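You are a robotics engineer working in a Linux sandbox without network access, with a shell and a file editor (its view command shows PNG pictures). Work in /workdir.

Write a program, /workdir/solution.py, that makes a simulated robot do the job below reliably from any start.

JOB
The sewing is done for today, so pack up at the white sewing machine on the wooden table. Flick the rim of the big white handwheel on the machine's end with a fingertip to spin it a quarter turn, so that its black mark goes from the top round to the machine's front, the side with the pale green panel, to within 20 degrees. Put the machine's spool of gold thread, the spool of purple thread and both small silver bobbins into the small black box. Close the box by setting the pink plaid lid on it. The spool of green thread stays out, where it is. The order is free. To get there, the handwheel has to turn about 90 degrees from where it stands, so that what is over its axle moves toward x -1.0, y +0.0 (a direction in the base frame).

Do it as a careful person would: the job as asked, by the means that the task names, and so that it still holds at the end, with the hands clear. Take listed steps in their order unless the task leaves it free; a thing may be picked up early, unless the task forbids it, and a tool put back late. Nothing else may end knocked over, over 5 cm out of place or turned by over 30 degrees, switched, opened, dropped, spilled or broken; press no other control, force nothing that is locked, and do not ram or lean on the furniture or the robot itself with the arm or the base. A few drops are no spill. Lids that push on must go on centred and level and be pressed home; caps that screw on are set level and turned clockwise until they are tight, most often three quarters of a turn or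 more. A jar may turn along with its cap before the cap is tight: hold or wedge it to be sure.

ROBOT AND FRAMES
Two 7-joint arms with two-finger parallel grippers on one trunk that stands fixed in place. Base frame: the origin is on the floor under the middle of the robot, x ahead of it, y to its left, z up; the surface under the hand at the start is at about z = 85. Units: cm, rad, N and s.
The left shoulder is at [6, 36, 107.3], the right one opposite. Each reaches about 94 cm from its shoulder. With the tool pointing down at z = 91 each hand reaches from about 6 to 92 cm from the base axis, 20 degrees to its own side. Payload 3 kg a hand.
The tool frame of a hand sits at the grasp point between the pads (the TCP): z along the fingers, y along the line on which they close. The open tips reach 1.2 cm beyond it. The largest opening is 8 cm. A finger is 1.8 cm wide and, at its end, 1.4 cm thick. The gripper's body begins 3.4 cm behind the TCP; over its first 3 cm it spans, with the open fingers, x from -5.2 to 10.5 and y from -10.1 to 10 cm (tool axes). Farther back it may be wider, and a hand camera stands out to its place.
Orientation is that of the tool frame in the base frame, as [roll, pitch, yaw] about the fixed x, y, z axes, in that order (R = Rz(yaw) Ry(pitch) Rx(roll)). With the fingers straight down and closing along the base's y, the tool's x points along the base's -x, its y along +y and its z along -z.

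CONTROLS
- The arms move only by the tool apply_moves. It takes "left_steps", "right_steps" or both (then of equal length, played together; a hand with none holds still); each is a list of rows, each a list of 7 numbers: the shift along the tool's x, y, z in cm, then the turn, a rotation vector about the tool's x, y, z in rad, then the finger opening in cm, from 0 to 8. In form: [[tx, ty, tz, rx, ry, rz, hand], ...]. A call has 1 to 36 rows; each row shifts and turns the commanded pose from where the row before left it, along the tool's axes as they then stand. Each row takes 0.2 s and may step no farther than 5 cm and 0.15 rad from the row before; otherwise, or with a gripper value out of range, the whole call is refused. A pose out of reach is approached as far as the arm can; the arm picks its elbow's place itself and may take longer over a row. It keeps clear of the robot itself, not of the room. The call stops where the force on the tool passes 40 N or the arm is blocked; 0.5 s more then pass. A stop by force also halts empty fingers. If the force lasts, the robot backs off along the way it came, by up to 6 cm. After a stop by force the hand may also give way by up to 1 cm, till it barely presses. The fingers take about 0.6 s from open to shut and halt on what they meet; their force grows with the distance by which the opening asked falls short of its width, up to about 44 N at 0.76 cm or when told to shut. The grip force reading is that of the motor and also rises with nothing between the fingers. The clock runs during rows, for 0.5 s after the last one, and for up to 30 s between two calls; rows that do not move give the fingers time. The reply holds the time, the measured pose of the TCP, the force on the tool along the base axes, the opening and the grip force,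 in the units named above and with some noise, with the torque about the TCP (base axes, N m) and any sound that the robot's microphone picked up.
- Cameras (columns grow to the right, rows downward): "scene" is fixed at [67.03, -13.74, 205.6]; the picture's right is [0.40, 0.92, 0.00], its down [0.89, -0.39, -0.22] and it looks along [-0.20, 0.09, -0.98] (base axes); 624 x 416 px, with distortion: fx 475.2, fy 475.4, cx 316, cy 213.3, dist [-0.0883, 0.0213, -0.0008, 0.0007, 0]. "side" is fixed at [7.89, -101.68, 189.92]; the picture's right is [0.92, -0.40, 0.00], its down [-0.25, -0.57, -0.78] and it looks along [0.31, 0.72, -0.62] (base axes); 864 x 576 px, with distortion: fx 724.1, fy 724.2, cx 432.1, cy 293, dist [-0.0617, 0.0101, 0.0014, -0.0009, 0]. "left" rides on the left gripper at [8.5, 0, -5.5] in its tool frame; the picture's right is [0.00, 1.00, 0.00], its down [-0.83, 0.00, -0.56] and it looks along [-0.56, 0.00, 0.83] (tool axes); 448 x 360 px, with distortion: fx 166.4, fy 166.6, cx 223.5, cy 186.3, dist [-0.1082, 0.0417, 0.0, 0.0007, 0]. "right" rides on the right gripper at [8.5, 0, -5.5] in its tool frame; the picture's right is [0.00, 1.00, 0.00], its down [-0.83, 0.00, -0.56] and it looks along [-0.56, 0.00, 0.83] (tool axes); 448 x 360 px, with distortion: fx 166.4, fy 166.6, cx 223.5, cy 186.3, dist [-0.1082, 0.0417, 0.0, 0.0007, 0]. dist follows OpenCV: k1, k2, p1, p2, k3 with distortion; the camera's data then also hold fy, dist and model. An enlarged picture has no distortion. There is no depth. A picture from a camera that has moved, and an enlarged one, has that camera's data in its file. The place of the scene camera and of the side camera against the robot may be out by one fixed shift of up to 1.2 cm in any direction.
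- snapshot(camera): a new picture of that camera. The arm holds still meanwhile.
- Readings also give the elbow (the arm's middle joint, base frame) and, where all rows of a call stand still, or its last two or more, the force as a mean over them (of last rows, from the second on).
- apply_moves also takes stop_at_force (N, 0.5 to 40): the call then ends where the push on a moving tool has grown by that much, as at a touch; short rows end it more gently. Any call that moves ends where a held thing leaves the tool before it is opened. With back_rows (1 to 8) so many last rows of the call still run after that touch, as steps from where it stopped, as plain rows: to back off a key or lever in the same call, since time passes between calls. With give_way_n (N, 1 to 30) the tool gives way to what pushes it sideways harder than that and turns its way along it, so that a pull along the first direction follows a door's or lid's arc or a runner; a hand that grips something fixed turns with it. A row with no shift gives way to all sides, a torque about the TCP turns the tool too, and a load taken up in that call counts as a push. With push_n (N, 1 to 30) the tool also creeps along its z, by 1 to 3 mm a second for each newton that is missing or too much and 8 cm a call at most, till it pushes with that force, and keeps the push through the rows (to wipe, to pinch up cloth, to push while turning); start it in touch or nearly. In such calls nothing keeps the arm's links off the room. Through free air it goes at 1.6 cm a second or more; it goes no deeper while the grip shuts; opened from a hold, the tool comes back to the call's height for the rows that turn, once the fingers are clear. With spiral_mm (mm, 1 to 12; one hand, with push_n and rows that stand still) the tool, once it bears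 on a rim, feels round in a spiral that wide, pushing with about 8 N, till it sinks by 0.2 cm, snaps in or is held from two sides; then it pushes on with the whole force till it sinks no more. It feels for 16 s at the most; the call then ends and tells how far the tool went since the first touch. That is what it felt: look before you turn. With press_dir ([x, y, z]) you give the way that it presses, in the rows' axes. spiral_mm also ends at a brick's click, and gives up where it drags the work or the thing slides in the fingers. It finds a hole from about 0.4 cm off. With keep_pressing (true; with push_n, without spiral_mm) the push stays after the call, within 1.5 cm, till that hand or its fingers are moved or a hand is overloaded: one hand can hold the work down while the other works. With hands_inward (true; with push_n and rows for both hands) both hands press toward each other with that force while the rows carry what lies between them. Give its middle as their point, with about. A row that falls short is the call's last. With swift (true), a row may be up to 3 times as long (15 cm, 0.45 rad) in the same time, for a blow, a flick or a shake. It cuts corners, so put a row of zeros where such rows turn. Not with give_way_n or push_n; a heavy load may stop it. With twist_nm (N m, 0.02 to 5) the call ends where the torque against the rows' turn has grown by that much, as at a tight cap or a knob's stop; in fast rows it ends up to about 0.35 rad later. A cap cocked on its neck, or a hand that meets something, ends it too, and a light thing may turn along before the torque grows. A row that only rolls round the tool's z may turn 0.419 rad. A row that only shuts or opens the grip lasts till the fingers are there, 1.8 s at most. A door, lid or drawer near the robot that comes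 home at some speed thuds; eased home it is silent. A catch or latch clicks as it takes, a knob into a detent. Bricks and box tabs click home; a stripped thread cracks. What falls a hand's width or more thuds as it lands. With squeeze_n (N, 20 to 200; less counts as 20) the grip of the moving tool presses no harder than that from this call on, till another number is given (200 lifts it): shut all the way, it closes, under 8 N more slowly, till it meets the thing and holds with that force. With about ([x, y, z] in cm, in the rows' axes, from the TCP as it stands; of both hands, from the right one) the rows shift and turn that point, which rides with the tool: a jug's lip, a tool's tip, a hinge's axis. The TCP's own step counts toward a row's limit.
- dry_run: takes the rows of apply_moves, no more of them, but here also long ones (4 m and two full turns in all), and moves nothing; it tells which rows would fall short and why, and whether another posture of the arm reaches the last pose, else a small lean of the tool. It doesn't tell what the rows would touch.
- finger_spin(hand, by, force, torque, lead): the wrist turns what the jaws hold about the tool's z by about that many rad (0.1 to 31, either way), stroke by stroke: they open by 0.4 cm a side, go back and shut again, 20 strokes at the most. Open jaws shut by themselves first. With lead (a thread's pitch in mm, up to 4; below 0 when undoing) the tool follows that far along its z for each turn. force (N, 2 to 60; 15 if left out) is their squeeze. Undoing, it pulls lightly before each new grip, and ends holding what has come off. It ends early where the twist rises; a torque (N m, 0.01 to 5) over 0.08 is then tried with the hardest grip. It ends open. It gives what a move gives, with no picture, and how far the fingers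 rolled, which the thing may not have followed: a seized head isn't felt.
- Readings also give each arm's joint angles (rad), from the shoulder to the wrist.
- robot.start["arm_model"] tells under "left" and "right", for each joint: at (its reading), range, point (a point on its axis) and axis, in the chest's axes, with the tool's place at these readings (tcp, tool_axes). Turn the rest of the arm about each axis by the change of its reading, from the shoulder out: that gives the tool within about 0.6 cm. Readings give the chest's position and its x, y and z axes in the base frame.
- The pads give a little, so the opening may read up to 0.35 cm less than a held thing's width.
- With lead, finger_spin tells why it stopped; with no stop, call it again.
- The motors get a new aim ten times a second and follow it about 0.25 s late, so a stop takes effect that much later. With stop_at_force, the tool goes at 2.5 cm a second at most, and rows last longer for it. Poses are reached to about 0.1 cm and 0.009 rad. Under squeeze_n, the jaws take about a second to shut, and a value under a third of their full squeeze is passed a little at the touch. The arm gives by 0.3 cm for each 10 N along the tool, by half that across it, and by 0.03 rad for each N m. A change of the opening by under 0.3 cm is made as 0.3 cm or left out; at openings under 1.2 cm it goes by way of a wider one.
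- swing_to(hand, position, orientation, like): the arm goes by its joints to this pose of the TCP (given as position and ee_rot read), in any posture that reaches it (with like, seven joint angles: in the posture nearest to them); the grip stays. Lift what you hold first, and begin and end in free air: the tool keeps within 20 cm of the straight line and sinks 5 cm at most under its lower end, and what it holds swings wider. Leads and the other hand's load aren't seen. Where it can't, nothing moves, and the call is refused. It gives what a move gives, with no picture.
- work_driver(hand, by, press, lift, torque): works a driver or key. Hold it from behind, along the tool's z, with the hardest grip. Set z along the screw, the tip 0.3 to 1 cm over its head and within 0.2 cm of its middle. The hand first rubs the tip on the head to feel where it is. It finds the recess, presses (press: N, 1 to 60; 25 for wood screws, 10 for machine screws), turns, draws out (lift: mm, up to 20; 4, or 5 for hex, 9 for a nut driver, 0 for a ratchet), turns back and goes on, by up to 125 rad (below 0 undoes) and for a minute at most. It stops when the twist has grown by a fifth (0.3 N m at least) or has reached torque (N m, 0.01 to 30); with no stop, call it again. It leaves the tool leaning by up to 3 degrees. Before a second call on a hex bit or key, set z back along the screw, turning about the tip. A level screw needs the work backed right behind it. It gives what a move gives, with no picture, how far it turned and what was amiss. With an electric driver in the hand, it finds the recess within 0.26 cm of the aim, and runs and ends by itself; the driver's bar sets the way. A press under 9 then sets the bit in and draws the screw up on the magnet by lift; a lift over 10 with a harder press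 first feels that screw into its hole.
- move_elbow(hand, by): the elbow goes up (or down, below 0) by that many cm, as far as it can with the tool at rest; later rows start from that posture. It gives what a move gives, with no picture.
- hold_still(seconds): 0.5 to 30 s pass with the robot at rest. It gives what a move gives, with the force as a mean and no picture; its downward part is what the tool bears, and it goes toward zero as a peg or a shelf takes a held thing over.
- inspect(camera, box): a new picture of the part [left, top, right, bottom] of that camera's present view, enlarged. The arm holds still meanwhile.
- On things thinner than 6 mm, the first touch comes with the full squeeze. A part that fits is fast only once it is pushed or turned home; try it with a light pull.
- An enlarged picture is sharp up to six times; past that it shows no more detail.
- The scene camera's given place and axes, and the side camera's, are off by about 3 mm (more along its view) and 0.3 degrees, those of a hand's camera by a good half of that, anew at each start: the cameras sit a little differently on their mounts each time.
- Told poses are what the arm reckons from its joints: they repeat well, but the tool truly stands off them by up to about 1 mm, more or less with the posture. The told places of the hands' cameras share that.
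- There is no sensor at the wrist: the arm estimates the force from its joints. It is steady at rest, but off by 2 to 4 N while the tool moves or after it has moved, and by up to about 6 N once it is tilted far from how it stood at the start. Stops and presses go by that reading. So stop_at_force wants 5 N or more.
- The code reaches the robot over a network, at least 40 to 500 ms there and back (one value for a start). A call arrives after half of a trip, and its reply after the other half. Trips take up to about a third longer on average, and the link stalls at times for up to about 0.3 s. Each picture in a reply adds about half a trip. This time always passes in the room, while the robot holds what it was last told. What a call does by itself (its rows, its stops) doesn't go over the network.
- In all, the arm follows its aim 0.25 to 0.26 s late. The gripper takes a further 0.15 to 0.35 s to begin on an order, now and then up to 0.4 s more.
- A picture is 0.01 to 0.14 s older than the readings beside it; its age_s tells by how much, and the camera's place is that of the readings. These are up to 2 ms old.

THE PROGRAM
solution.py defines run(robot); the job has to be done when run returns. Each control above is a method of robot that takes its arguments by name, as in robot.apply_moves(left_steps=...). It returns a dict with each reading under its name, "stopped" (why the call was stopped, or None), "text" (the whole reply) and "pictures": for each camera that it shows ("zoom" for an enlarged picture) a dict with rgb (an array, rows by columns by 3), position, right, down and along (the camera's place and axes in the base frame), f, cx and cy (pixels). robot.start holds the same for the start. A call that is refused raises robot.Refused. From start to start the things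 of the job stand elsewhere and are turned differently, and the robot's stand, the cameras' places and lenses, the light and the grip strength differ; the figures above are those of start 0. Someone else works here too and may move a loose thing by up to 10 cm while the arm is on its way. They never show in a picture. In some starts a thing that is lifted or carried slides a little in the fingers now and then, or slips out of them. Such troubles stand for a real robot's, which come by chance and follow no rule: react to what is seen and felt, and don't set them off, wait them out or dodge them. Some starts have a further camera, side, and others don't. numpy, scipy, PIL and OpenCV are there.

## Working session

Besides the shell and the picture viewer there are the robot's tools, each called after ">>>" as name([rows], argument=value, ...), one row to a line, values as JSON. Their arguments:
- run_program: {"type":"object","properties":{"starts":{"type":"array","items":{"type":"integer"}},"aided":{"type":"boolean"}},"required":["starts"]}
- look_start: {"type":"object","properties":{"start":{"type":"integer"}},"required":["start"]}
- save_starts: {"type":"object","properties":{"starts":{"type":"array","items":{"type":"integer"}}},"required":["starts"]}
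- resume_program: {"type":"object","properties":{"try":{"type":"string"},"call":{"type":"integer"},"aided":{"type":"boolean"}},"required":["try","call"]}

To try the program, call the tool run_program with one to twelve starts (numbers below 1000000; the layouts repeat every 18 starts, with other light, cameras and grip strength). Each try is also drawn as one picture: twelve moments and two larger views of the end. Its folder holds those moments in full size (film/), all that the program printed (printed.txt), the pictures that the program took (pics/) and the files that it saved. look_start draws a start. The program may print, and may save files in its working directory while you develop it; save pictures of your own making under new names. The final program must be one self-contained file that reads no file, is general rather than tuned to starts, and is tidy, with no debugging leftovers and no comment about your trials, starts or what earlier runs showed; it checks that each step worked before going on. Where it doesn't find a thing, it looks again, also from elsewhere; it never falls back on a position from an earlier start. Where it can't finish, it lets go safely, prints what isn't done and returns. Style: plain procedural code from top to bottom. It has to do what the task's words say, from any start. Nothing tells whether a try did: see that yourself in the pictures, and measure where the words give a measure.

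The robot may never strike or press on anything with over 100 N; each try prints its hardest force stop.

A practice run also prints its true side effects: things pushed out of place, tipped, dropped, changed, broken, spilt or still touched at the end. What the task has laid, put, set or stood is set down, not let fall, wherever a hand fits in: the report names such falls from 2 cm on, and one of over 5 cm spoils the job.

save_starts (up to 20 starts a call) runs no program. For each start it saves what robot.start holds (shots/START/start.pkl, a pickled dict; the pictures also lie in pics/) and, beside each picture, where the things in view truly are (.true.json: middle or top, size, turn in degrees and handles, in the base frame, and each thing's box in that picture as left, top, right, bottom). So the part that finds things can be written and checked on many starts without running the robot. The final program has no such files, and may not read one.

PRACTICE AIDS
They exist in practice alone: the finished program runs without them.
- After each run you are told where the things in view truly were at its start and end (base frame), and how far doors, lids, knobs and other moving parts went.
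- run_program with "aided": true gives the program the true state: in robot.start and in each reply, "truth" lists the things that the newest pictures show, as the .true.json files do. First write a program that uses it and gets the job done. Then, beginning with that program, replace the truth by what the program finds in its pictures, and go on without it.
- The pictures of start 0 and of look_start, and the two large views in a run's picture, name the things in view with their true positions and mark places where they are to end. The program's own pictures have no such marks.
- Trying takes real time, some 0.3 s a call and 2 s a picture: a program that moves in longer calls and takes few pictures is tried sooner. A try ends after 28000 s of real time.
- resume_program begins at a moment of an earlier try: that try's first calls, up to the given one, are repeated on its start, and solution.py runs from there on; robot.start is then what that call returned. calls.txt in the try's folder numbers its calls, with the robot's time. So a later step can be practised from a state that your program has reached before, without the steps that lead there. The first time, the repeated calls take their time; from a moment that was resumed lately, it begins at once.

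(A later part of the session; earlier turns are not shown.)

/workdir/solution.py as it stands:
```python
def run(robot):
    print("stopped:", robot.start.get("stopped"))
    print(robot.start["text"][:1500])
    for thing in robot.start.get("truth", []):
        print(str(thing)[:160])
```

>>> resume_program(try="039_start233", call=178)

```text
start 233: the program ran to its end; ended at 281 s after 0 calls; force stops 0; side effects: none; picture: runs/041_start233/film.png
truly, at the start (base frame, cm): handwheel middle [69.0, 1.9, 109.0], turned to -0.0 degrees (shut 0.0, open 360.0); bobbin middle [52.9, 28.4, 85.6], turned -53.0 degrees; black pin box middle [35.7, -5.9, 87.6], turned 2.0 degrees; bobbin middle [39.8, 27.7, 85.6], turned 49.0 degrees; gold topstitching thread middle [71.5, 10.0, 116.6], turned -90.0 degrees; thread spool middle [27.1, -33.8, 87.1], turned -33.0 degrees; plaid box lid middle [28.6, 17.9, 86.2], turned 128.0 degrees; stitch dial middle [58.5, 11.7, 107.2], turned to -40.0 degrees (shut -40.0, open 40.0); presser foot lever middle [62.0, 29.9, 103.2], turned to 0.0 degrees (shut 0.0, open 45.0)
truly, at the end (base frame, cm): handwheel middle [69.0, 1.9, 109.0], turned to 86.5 degrees (shut 0.0, open 360.0); bobbin middle [38.7, -4.7, 86.0], turned -133.0 degrees; black pin box middle [35.7, -5.9, 87.6], turned 2.0 degrees; bobbin middle [38.8, -7.1, 86.0], turned -43.0 degrees; gold topstitching thread middle [45.7, 9.4, 87.1], turned -99.0 degrees; thread spool middle [36.3, -4.6, 87.5], turned 45.0 degrees; plaid box lid middle [28.6, 17.9, 86.2], turned 128.0 degrees; stitch dial middle [58.5, 11.7, 107.2], turned to -40.0 degrees (shut -40.0, open 40.0); sewing machine power key middle [59.3, 14.5, 92.5], slid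 to -0.0 (shut 0.0, open 0.2); sewing machine middle [67.9, 22.4, 102.2], turned -90.0 degrees; presser foot lever middle [62.0, 29.9, 103.2], turned to 0.0 degrees (shut 0.0, open 45.0); denim offcut middle [43.0, 35.3, 85.1], its own corners [[35.5, 40.7, 85.1], [36.4, 28.8, 85.1], [50.4, 29.9, 85.1], [49.5, 41.8, 85.1]], 100% lying open; presser foot middle [66.8, 35.5, 97.7], slid to 0.0 (shut 0.0, open 1.0); felt pressing board middle [65.0, -17.0, 85.8], turned -90.0 degrees; linen square middle [65.3, -17.3, 86.7], its own corners [[50.5, -2.8, 86.7], [50.1, -29.0, 87.4], [78.4, -30.5, 86.7], [79.1, -4.4, 87.1]], 100% lying open; thread spool middle [35.0, -30.0, 87.1], turned -90.0 degrees
truly, parts that move: handwheel turns from 0 (shut) to 360 (open) degrees: -0 at the start, -0 to 86.5 on the way, 86.5 at the end; stitch dial turns from -40 (shut) to 40 (open) degrees: -40 at the start, -40 to -40 on the way, -40 at the end; presser foot lever turns from 0 (shut) to 45 (open) degrees: 0 at the start, 0 to 0 on the way, 0 at the end; sewing machine power key slides from 0 (shut) to 2 (open) mm: -0 at the start, -0 to -0 on the way, -0 at the end; iron heat dial turns from 0 (shut) to 270 (open) degrees: 0 at the start, 0 to 0 on the way, 0 at the end; presser foot slides from 0 (shut) to 10 (open) mm: 0 at the start, 0 to 0 on the way, 0 at the end
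stopped: None
time: 281.2
left_position: [46.39, 9.01, 99.1]
left_ee_rot: [3.14, 0.197, 2.351]
left_ft_force: [0.2, 0.4, -2.4]
left_mean force: [0.14, 0.45, -2.3]
left_torque: [-0.27, -0.16, -0.07]
left_grip_width: 4.0
left_finger_force: 0.1
left_joint angles: [0.641, -0.15, -0.058, 2.529, 0.056, 0.569, -0.251]
left_elbow: [8.99, 34.29, 139.79]
right_position: [37.93, -39.9, 142.07]
right_ee_rot: [-3.138, -0.002, 3.136]
right_ft_force: [2.0, -2.1, -1.5]
right_mean force: [2.07, -2.05, -1.51]
right_torque: [0.19, 0.15, -0.06]
right_grip_width: 3.98
right_finger_force: 0.0
right_joint angles: [0.049, -0.503, -0.094, 1.63, -0.054, 2.014, -0.052]
right_elbow: [-2.0, -37.19, 139.01]
left joints allow a turn about the tool's z of: [3.491, -2.443]
chest position: [-0.02, 0.0, 107.29]
chest axes: [[1.0, 0.0, 0.0], [0.0, 1.0, 0.0], [0.0, 0.0, 1.0]]
```

>>> resume_program(try="039_start230", call=204)

```text
start 230: the program ran to its end; ended at 295 s after 0 calls; force stops 0; side effects: none; picture: runs/042_start230/film.png
truly, at the start (base frame, cm): handwheel middle [69.0, -3.1, 109.0], turned to -0.0 degrees (shut 0.0, open 360.0); bobbin middle [41.5, -4.8, 85.6], turned -17.0 degrees; black pin box middle [23.2, 1.8, 87.6], turned 143.0 degrees; bobbin middle [55.9, 29.3, 85.6], turned 22.0 degrees; gold topstitching thread middle [71.5, 5.0, 116.6], turned -90.0 degrees; thread spool middle [24.0, -7.2, 87.1], turned -177.0 degrees; plaid box lid middle [30.1, 15.2, 86.2], turned 56.0 degrees; start and stop key middle [61.4, 32.0, 104.0], slid to -0.0 (shut 0.0, open 0.2); presser foot lever middle [62.0, 24.9, 103.2], turned to 0.0 degrees (shut 0.0, open 45.0); stitch dial middle [58.5, 6.7, 107.2], turned to -40.0 degrees (shut -40.0, open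 40.0); sewing machine middle [67.9, 17.4, 102.2], turned -90.0 degrees
truly, at the end (base frame, cm): handwheel middle [69.0, -3.1, 109.0], turned to 88.1 degrees (shut 0.0, open 360.0); bobbin middle [21.5, 4.7, 86.0], turned 42.0 degrees; black pin box middle [23.1, 1.8, 87.6], turned 143.0 degrees; bobbin middle [20.0, 2.7, 86.0], turned 79.0 degrees; gold topstitching thread middle [39.0, 5.3, 87.1], turned -76.0 degrees; thread spool middle [21.9, 1.1, 87.5], turned -155.0 degrees; plaid box lid middle [30.1, 15.2, 86.2], turned 56.0 degrees; sewing machine power key middle [59.3, 9.5, 92.5], slid to -0.0 (shut 0.0, open 0.2); stitch dial middle [58.5, 6.7, 107.2], turned to -40.0 degrees (shut -40.0, open 40.0); sewing machine middle [67.9, 17.4, 102.2], turned -90.0 degrees; presser foot lever middle [62.0, 24.9, 103.2], turned to 0.0 degrees (shut 0.0, open 45.0); denim offcut middle [43.0, 31.0, 85.1], its own corners [[35.6, 36.5, 85.1], [36.4, 24.5, 85.1], [50.4, 25.5, 85.1], [49.6, 37.5, 85.1]], 100% lying open; start and stop key middle [61.4, 32.0, 104.0], slid to -0.0 (shut 0.0, open 0.2); felt pressing board middle [65.0, -22.0, 85.8], turned -90.0 degrees; linen square middle [65.3, -22.3, 86.7], its own corners [[50.5, -7.8, 86.7], [50.1, -34.0, 87.4], [78.4, -35.5, 86.7], [79.1, -9.4, 87.1]], 100% lying open
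truly, parts that move: handwheel turns from 0 (shut) to 360 (open) degrees: -0 at the start, -0 to 88.1 on the way, 88.1 at the end; start and stop key slides from 0 (shut) to 2 (open) mm: -0 at the start, -0 to -0 on the way, -0 at the end; presser foot lever turns from 0 (shut) to 45 (open) degrees: 0 at the start, 0 to 0 on the way, 0 at the end; stitch dial turns from -40 (shut) to 40 (open) degrees: -40 at the start, -40 to -40 on the way, -40 at the end; sewing machine power key slides from 0 (shut) to 2 (open) mm: -0 at the start, -0 to -0 on the way, -0 at the end
stopped: None
time: 294.6
left_position: [46.31, 8.99, 98.94]
left_ee_rot: [3.14, 0.302, 2.094]
left_ft_force: [0.1, -0.3, -1.2]
left_torque: [-0.02, 0.04, -0.04]
left_grip_width: 0.0
left_finger_force: 19.2
left_joint angles: [1.072, -0.188, -0.508, 2.581, 0.108, 0.459, -0.579]
left_elbow: [10.09, 36.92, 139.71]
right_position: [38.15, -40.05, 141.87]
right_ee_rot: [3.141, -0.005, -3.137]
right_ft_force: [2.0, 0.3, -0.4]
right_torque: [-0.08, 0.07, -0.03]
right_grip_width: 0.0
right_finger_force: 20.2
right_joint angles: [0.424, -0.534, -0.304, 1.627, -0.169, 2.03, 0.082]
right_elbow: [-1.48, -42.09, 138.49]
left joints allow a turn about the tool's z of: [3.84, -2.793]
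chest position: [0.0, -0.01, 107.29]
chest axes: [[1.0, 0.0, -0.0001], [0.0, 1.0, 0.0001], [0.0001, -0.0001, 1.0]]
```

>>> resume_program(try="039_start233", call=177)

```text
start 233: the program ran to its end; ended at 280 s after 0 calls; force stops 0; side effects: none; picture: runs/043_start233/film.png
truly, at the start (base frame, cm): handwheel middle [69.0, 1.9, 109.0], turned to -0.0 degrees (shut 0.0, open 360.0); bobbin middle [52.9, 28.4, 85.6], turned -53.0 degrees; black pin box middle [35.7, -5.9, 87.6], turned 2.0 degrees; bobbin middle [39.8, 27.7, 85.6], turned 49.0 degrees; gold topstitching thread middle [71.5, 10.0, 116.6], turned -90.0 degrees; thread spool middle [27.1, -33.8, 87.1], turned -33.0 degrees; plaid box lid middle [28.6, 17.9, 86.2], turned 128.0 degrees; stitch dial middle [58.5, 11.7, 107.2], turned to -40.0 degrees (shut -40.0, open 40.0); presser foot lever middle [62.0, 29.9, 103.2], turned to 0.0 degrees (shut 0.0, open 45.0)
truly, at the end (base frame, cm): handwheel middle [69.0, 1.9, 109.0], turned to 86.5 degrees (shut 0.0, open 360.0); bobbin middle [38.7, -4.7, 86.0], turned -133.0 degrees; black pin box middle [35.7, -5.9, 87.6], turned 2.0 degrees; bobbin middle [38.8, -7.1, 86.0], turned -43.0 degrees; gold topstitching thread middle [45.7, 9.4, 87.1], turned -99.0 degrees; thread spool middle [36.3, -4.6, 87.5], turned 45.0 degrees; plaid box lid middle [28.6, 17.9, 86.2], turned 128.0 degrees; stitch dial middle [58.5, 11.7, 107.2], turned to -40.0 degrees (shut -40.0, open 40.0); sewing machine power key middle [59.3, 14.5, 92.5], slid to -0.0 (shut 0.0, open 0.2); sewing machine middle [67.9, 22.4, 102.2], turned -90.0 degrees; presser foot lever middle [62.0, 29.9, 103.2], turned to 0.0 degrees (shut 0.0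, open 45.0); denim offcut middle [43.0, 35.3, 85.1], its own corners [[35.5, 40.7, 85.1], [36.4, 28.8, 85.1], [50.4, 29.9, 85.1], [49.5, 41.8, 85.1]], 100% lying open; presser foot middle [66.8, 35.5, 97.7], slid to 0.0 (shut 0.0, open 1.0); felt pressing board middle [65.0, -17.0, 85.8], turned -90.0 degrees; linen square middle [65.3, -17.3, 86.7], its own corners [[50.5, -2.8, 86.7], [50.1, -29.0, 87.4], [78.4, -30.5, 86.7], [79.1, -4.4, 87.1]], 100% lying open; thread spool middle [35.0, -30.0, 87.1], turned -90.0 degrees
truly, parts that move: handwheel turns from 0 (shut) to 360 (open) degrees: -0 at the start, -0 to 86.5 on the way, 86.5 at the end; stitch dial turns from -40 (shut) to 40 (open) degrees: -40 at the start, -40 to -40 on the way, -40 at the end; presser foot lever turns from 0 (shut) to 45 (open) degrees: 0 at the start, 0 to 0 on the way, 0 at the end; sewing machine power key slides from 0 (shut) to 2 (open) mm: -0 at the start, -0 to -0 on the way, -0 at the end; iron heat dial turns from 0 (shut) to 270 (open) degrees: 0 at the start, 0 to 0 on the way, 0 at the end; presser foot slides from 0 (shut) to 10 (open) mm: 0 at the start, 0 to 0 on the way, 0 at the end
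stopped: None
time: 280.0
left_position: [46.39, 9.0, 99.07]
left_ee_rot: [3.14, 0.197, 2.351]
left_ft_force: [-0.6, 1.1, -2.4]
left_torque: [-0.35, -0.27, -0.12]
left_grip_width: 0.0
left_finger_force: 1.9
left_joint angles: [0.641, -0.15, -0.058, 2.529, 0.054, 0.567, -0.25]
left_elbow: [8.99, 34.28, 139.79]
right_position: [37.95, -39.9, 142.04]
right_ee_rot: [-3.138, -0.001, 3.136]
right_ft_force: [2.2, -2.0, -1.5]
right_torque: [0.13, 0.16, -0.06]
right_grip_width: 3.98
right_finger_force: 0.1
right_joint angles: [0.049, -0.501, -0.094, 1.63, -0.054, 2.014, -0.052]
right_elbow: [-1.92, -37.21, 139.0]
left joints allow a turn about the tool's z of: [3.491, -2.443]
chest position: [0.0, -0.01, 107.29]
chest axes: [[1.0, 0.0, -0.0002], [0.0, 1.0, 0.0001], [0.0002, -0.0001, 1.0]]
```

>>> resume_program(try="039_start222", call=229)

```text
start 222: the program ran to its end; ended at 373 s after 0 calls; force stops 0; side effects: none; picture: runs/044_start222/film.png
truly, at the start (base frame, cm): handwheel middle [74.0, 16.9, 109.0], turned to -0.0 degrees (shut 0.0, open 360.0); bobbin middle [43.5, 31.7, 85.6], turned 113.0 degrees; black pin box middle [34.1, 12.9, 87.6], turned 45.0 degrees; bobbin middle [51.2, 21.5, 85.6], turned -21.0 degrees; gold topstitching thread middle [76.5, 25.0, 116.6], turned -90.0 degrees; thread spool middle [41.7, -23.0, 87.1], turned 63.0 degrees; plaid box lid middle [32.3, 30.3, 86.2], turned -44.0 degrees; stitch dial middle [63.5, 26.7, 107.2], turned to -40.0 degrees (shut -40.0, open 40.0); presser foot lever middle [67.0, 44.9, 103.2], turned to 0.0 degrees (shut 0.0, open 45.0)
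truly, at the end (base frame, cm): handwheel middle [74.0, 16.9, 109.0], turned to 88.1 degrees (shut 0.0, open 360.0); bobbin middle [36.9, 14.2, 86.0], turned 72.0 degrees; black pin box middle [34.2, 12.9, 87.6], turned 45.0 degrees; bobbin middle [35.4, 15.8, 86.0], turned -36.0 degrees; gold topstitching thread middle [34.4, 11.3, 87.5], turned 38.0 degrees; thread spool middle [33.6, 14.2, 87.5], turned 153.0 degrees; plaid box lid middle [44.4, 5.4, 86.2], turned -45.0 degrees; thread spool middle [40.0, -15.0, 87.1], turned -90.0 degrees; stitch dial middle [63.5, 26.7, 107.2], turned to -40.0 degrees (shut -40.0, open 40.0); linen square middle [70.3, -2.3, 86.7], its own corners [[55.5, 12.2, 86.7], [55.1, -14.0, 87.4], [83.4, -15.5, 86.7], [84.1, 10.6, 87.1]], 100% lying open; felt pressing board middle [70.0, -2.0, 85.8], turned -90.0 degrees; sewing machine power key middle [64.3, 29.5, 92.5], slid to -0.0 (shut 0.0, open 0.2); sewing machine middle [72.9, 37.4, 102.2], turned -90.0 degrees
truly, parts that move: handwheel turns from 0 (shut) to 360 (open) degrees: -0 at the start, -0 to 88.1 on the way, 88.1 at the end; stitch dial turns from -40 (shut) to 40 (open) degrees: -40 at the start, -40 to -40 on the way, -40 at the end; presser foot lever turns from 0 (shut) to 45 (open) degrees: 0 at the start, 0 to 0 on the way, 0 at the end; sewing machine power key slides from 0 (shut) to 2 (open) mm: -0 at the start, -0 to -0 on the way, -0 at the end
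stopped: stopped in row 2 (right hand): the held thing left the tool; the commanded pose is now the measured one
time: 373.4
left_position: [38.28, 35.98, 141.92]
left_ee_rot: [-3.14, -0.003, 3.14]
left_ft_force: [0.1, -1.2, 0.6]
left_torque: [0.19, -0.05, 0.0]
left_grip_width: 7.95
left_finger_force: 0.1
left_joint angles: [0.113, -0.499, -0.066, 1.634, -0.031, 2.009, 0.04]
left_elbow: [-1.8, 37.4, 139.01]
right_position: [44.8, 5.87, 99.03]
right_ee_rot: [3.14, -0.004, 2.37]
right_ft_force: [-0.6, -1.2, -2.1]
right_torque: [0.31, -0.09, 0.11]
right_grip_width: 6.7
right_finger_force: 0.0
right_joint angles: [0.131, 0.206, 0.716, 2.084, -0.169, 0.906, 1.71]
right_elbow: [17.81, -28.99, 137.0]
right joints allow a turn about the tool's z of: [0.349, -5.934]
chest position: [0.02, 0.0, 107.3]
chest axes: [[1.0, 0.0, -0.0001], [0.0, 1.0, 0.0], [0.0001, 0.0, 1.0]]
stopped in row 2 (right hand): the held thing left the tool; the commanded pose is now the measured one
```

>>> resume_program(try="039_start230", call=203)

```text
start 230: the program ran to its end; ended at 294 s after 0 calls; force stops 0; side effects: none; picture: runs/045_start230/film.png
truly, at the start (base frame, cm): handwheel middle [69.0, -3.1, 109.0], turned to -0.0 degrees (shut 0.0, open 360.0); bobbin middle [41.5, -4.8, 85.6], turned -17.0 degrees; black pin box middle [23.2, 1.8, 87.6], turned 143.0 degrees; bobbin middle [55.9, 29.3, 85.6], turned 22.0 degrees; gold topstitching thread middle [71.5, 5.0, 116.6], turned -90.0 degrees; thread spool middle [24.0, -7.2, 87.1], turned -177.0 degrees; plaid box lid middle [30.1, 15.2, 86.2], turned 56.0 degrees; start and stop key middle [61.4, 32.0, 104.0], slid to -0.0 (shut 0.0, open 0.2); presser foot lever middle [62.0, 24.9, 103.2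], turned to 0.0 degrees (shut 0.0, open 45.0); stitch dial middle [58.5, 6.7, 107.2], turned to -40.0 degrees (shut -40.0, open 40.0); sewing machine middle [67.9, 17.4, 102.2], turned -90.0 degrees
truly, at the end (base frame, cm): handwheel middle [69.0, -3.1, 109.0], turned to 88.1 degrees (shut 0.0, open 360.0); bobbin middle [21.5, 4.7, 86.0], turned 42.0 degrees; black pin box middle [23.1, 1.8, 87.6], turned 143.0 degrees; bobbin middle [20.0, 2.7, 86.0], turned 79.0 degrees; gold topstitching thread middle [39.0, 5.3, 87.1], turned -76.0 degrees; thread spool middle [21.9, 1.1, 87.5], turned -155.0 degrees; plaid box lid middle [30.1, 15.2, 86.2], turned 56.0 degrees; sewing machine power key middle [59.3, 9.5, 92.5], slid to -0.0 (shut 0.0, open 0.2); stitch dial middle [58.5, 6.7, 107.2], turned to -40.0 degrees (shut -40.0, open 40.0); sewing machine middle [67.9, 17.4, 102.2], turned -90.0 degrees; presser foot lever middle [62.0, 24.9, 103.2], turned to 0.0 degrees (shut 0.0, open 45.0); denim offcut middle [43.0, 31.0, 85.1], its own corners [[35.6, 36.5, 85.1], [36.4, 24.5, 85.1], [50.4, 25.5, 85.1], [49.6, 37.5, 85.1]], 100% lying open; start and stop key middle [61.4, 32.0, 104.0], slid to -0.0 (shut 0.0, open 0.2); felt pressing board middle [65.0, -22.0, 85.8], turned -90.0 degrees; linen square middle [65.3, -22.3, 86.7], its own corners [[50.5, -7.8, 86.7], [50.1, -34.0, 87.4], [78.4, -35.5, 86.7], [79.1, -9.4, 87.1]], 100% lying open
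truly, parts that move: handwheel turns from 0 (shut) to 360 (open) degrees: -0 at the start, -0 to 88.1 on the way, 88.1 at the end; start and stop key slides from 0 (shut) to 2 (open) mm: -0 at the start, -0 to -0 on the way, -0 at the end; presser foot lever turns from 0 (shut) to 45 (open) degrees: 0 at the start, 0 to 0 on the way, 0 at the end; stitch dial turns from -40 (shut) to 40 (open) degrees: -40 at the start, -40 to -40 on the way, -40 at the end; sewing machine power key slides from 0 (shut) to 2 (open) mm: -0 at the start, -0 to -0 on the way, -0 at the end
stopped: None
time: 293.8
left_position: [46.32, 9.01, 97.85]
left_ee_rot: [-3.142, 0.302, 2.094]
left_ft_force: [0.7, -0.1, -1.1]
left_torque: [-0.08, 0.23, 0.18]
left_grip_width: 0.0
left_finger_force: 19.2
left_joint angles: [1.087, -0.162, -0.522, 2.59, 0.14, 0.428, -0.606]
left_elbow: [10.49, 36.22, 139.61]
right_position: [38.15, -40.04, 141.88]
right_ee_rot: [3.141, -0.005, -3.137]
right_ft_force: [0.2, -0.4, -1.6]
right_torque: [-0.04, -0.07, -0.18]
right_grip_width: 0.0
right_finger_force: 20.2
right_joint angles: [0.424, -0.534, -0.304, 1.627, -0.169, 2.03, 0.082]
right_elbow: [-1.48, -42.09, 138.49]
left joints allow a turn about the tool's z of: [3.84, -2.793]
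chest position: [0.0, -0.01, 107.29]
chest axes: [[1.0, 0.0, 0.0], [0.0, 1.0, 0.0001], [0.0, -0.0001, 1.0]]
```

```bash
cd /workdir; cp dev/final_v039.py solution.py; cmp solution.py runs/039_start233/solution.py && echo "restored, identical to the tried file"; wc -l solution.py; python - <<'E'
from PIL import Image
for name,ss in (("a",(223,224,225)),("b",(229,231,232))):
    ims=[Image.open(f"v/sheet039_{s}.png") for s in ss]
    out=Image.new("RGB",(1920,sum(i.height+20 for i in ims)),(255,255,255)); y=0
    for i in ims: out.paste(i,(0,y)); y+=i.height+20
    out.save(f"v/rest039_{name}.png")
E
```

```text
restored, identical to the tried file
1479 solution.py
```

View /workdir/v/rest039_a.png

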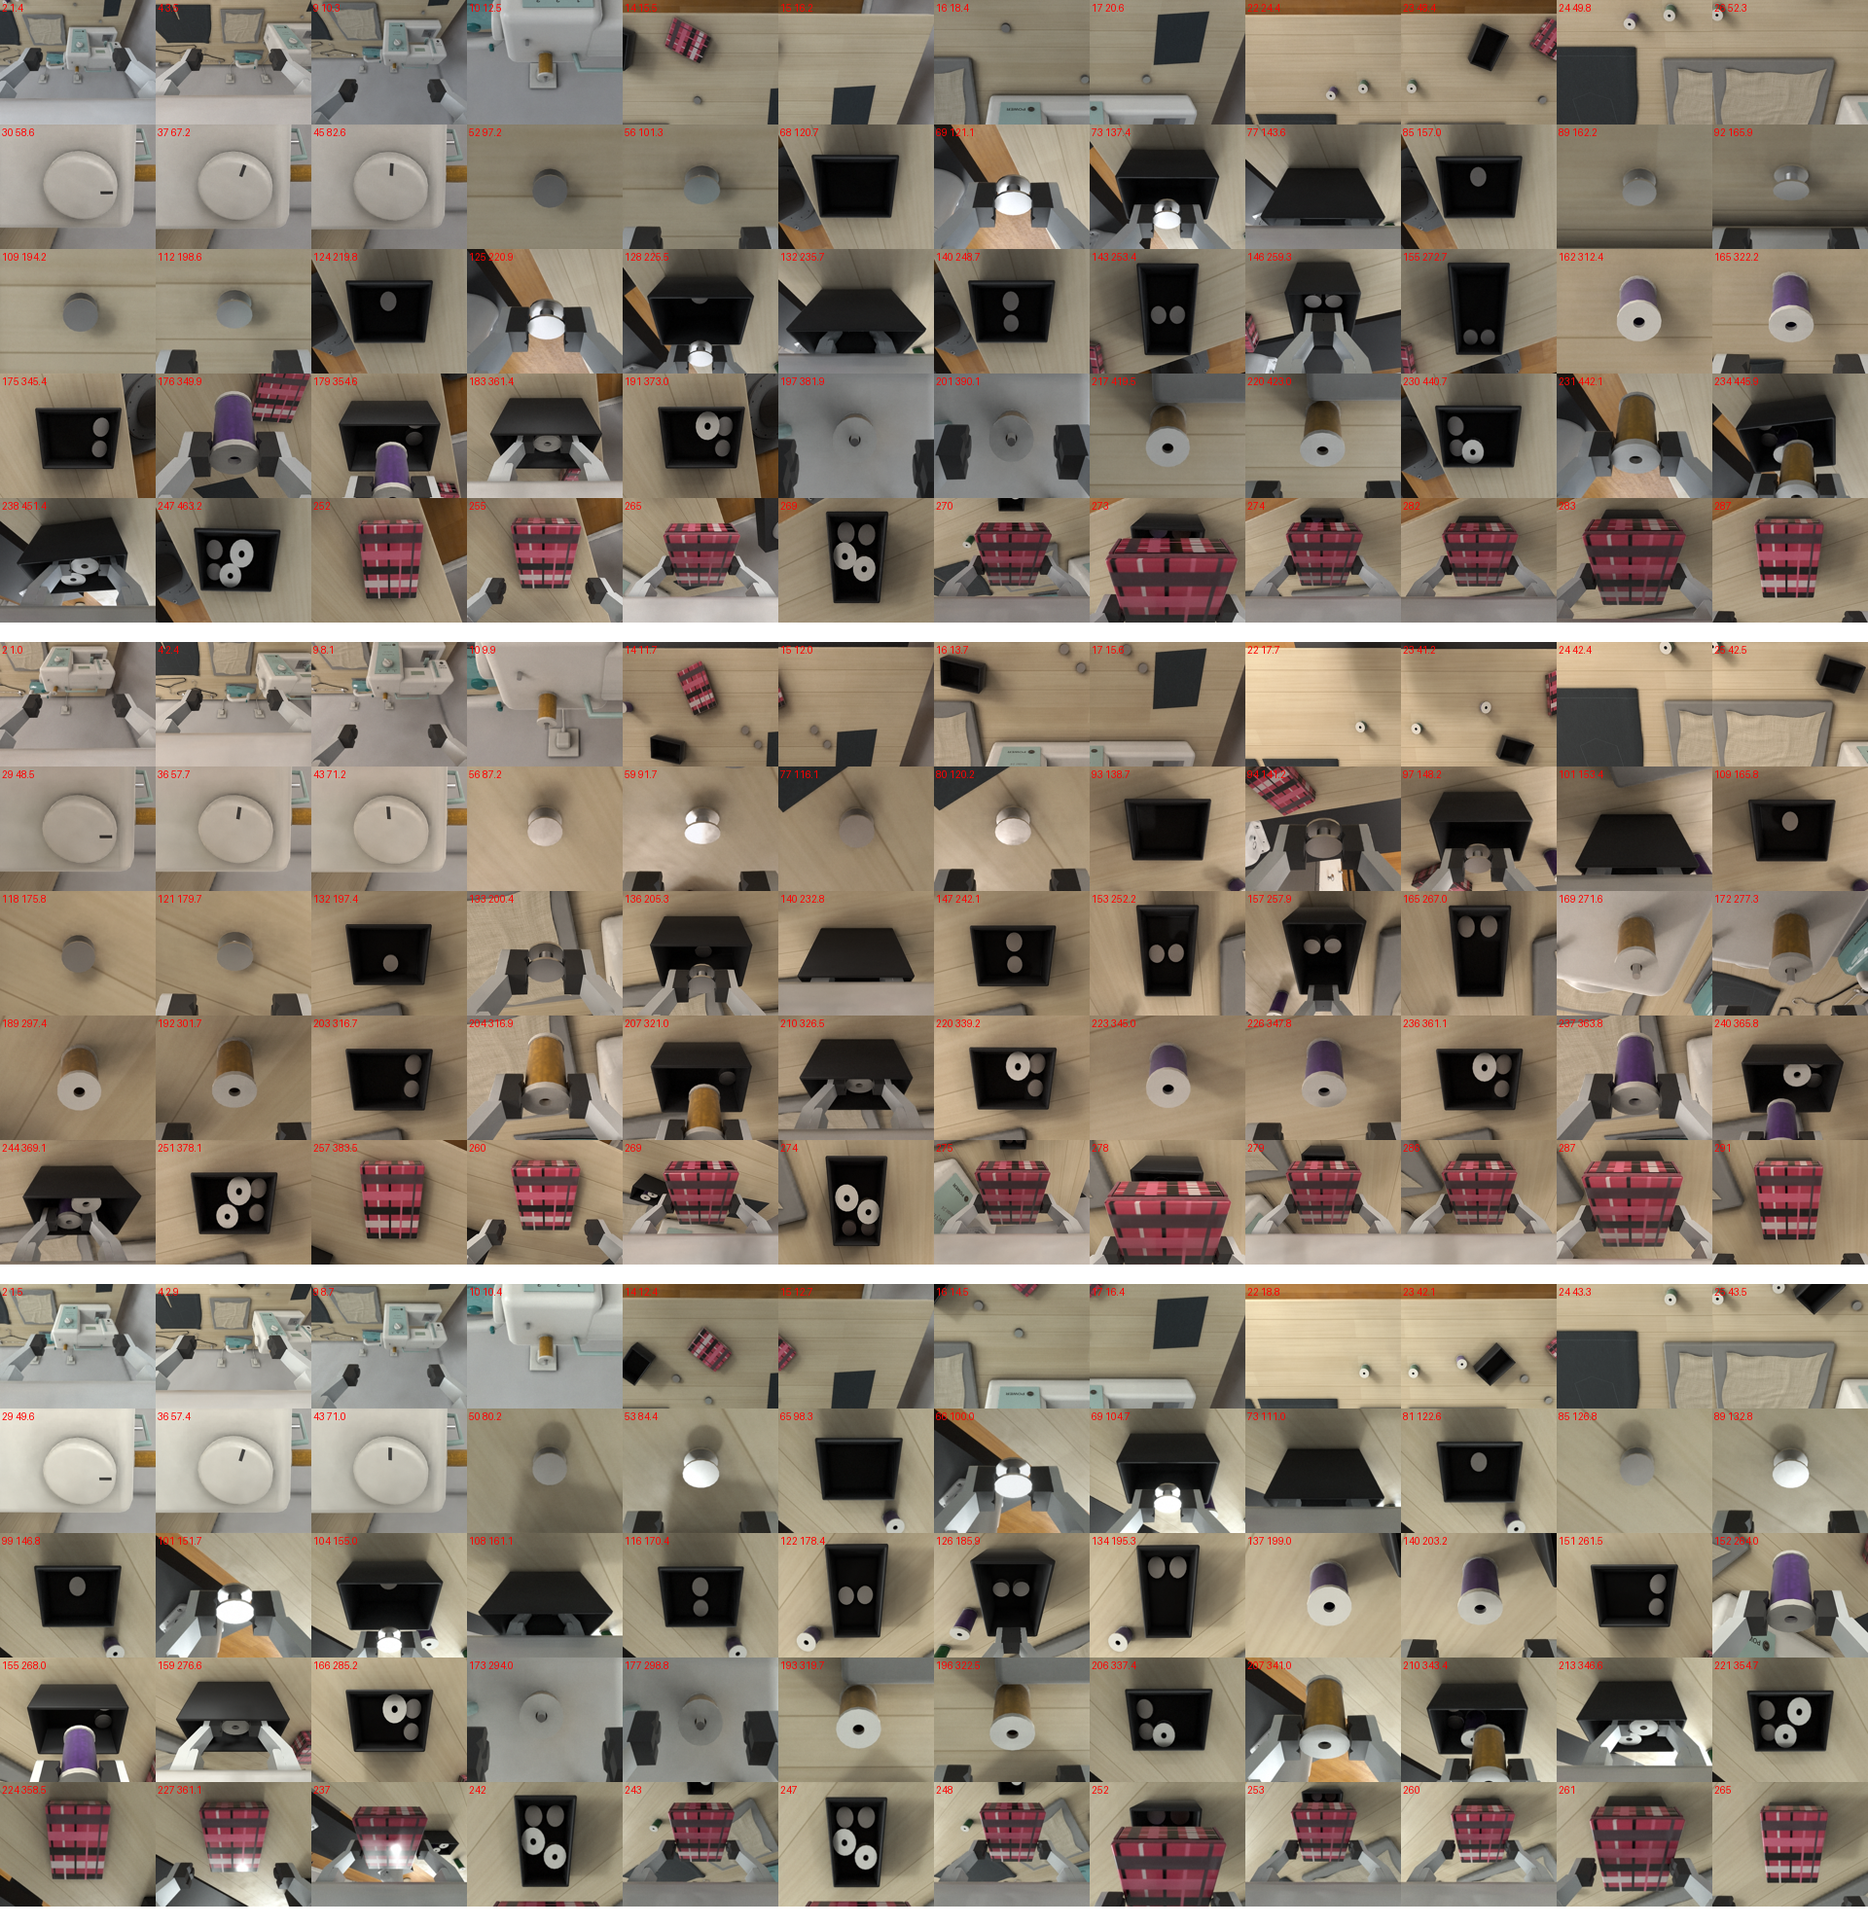

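View /workdir/v/rest039_b.png

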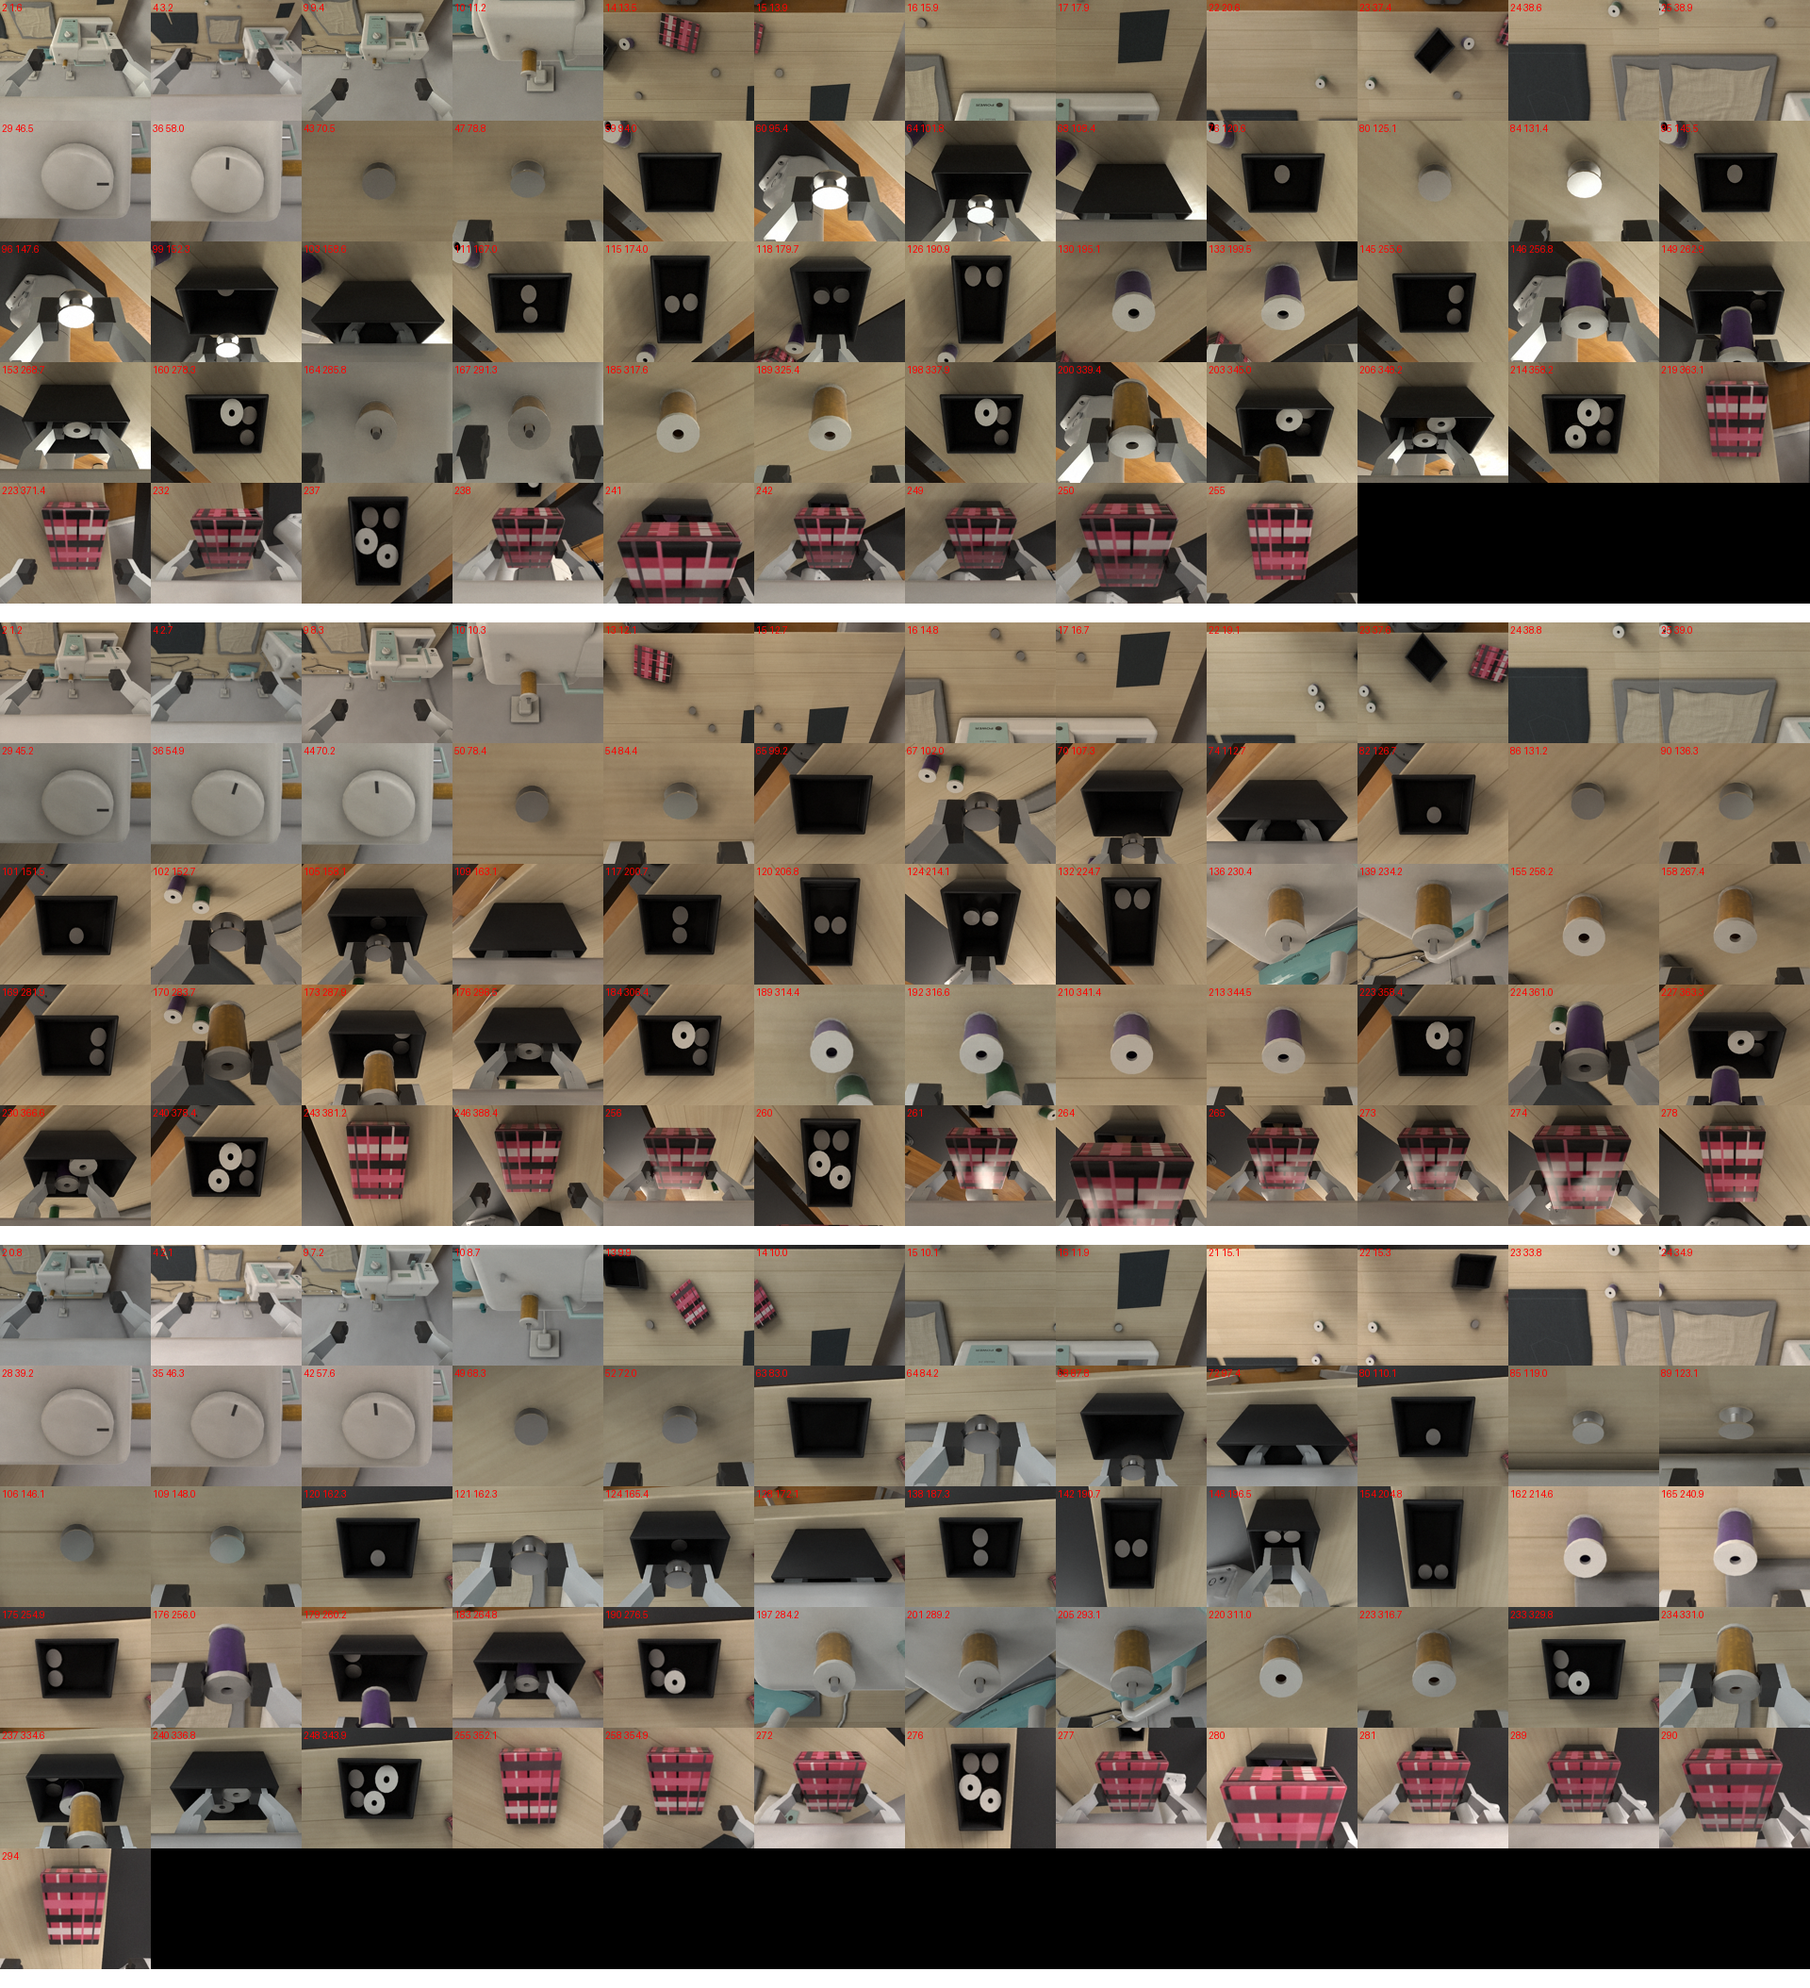

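```bash
cd /workdir; for s in 222 227 233; do cmp solution.py runs/039_start$s/solution.py && echo same $s; done; grep -n -i -E "#DEV|truth|open\(|pickle|imwrite|\.save\(" solution.py; grep -n "print(" solution.py; python -c "import ast;ast.parse(open('solution.py').read());print('parses')"
```

```text
same 222
same 227
same 233
1472:        print("The robot refused a call:", refusal)
1479:    print("Not done: " + "; ".join(missing) + "." if missing else "All done.")
parses
```

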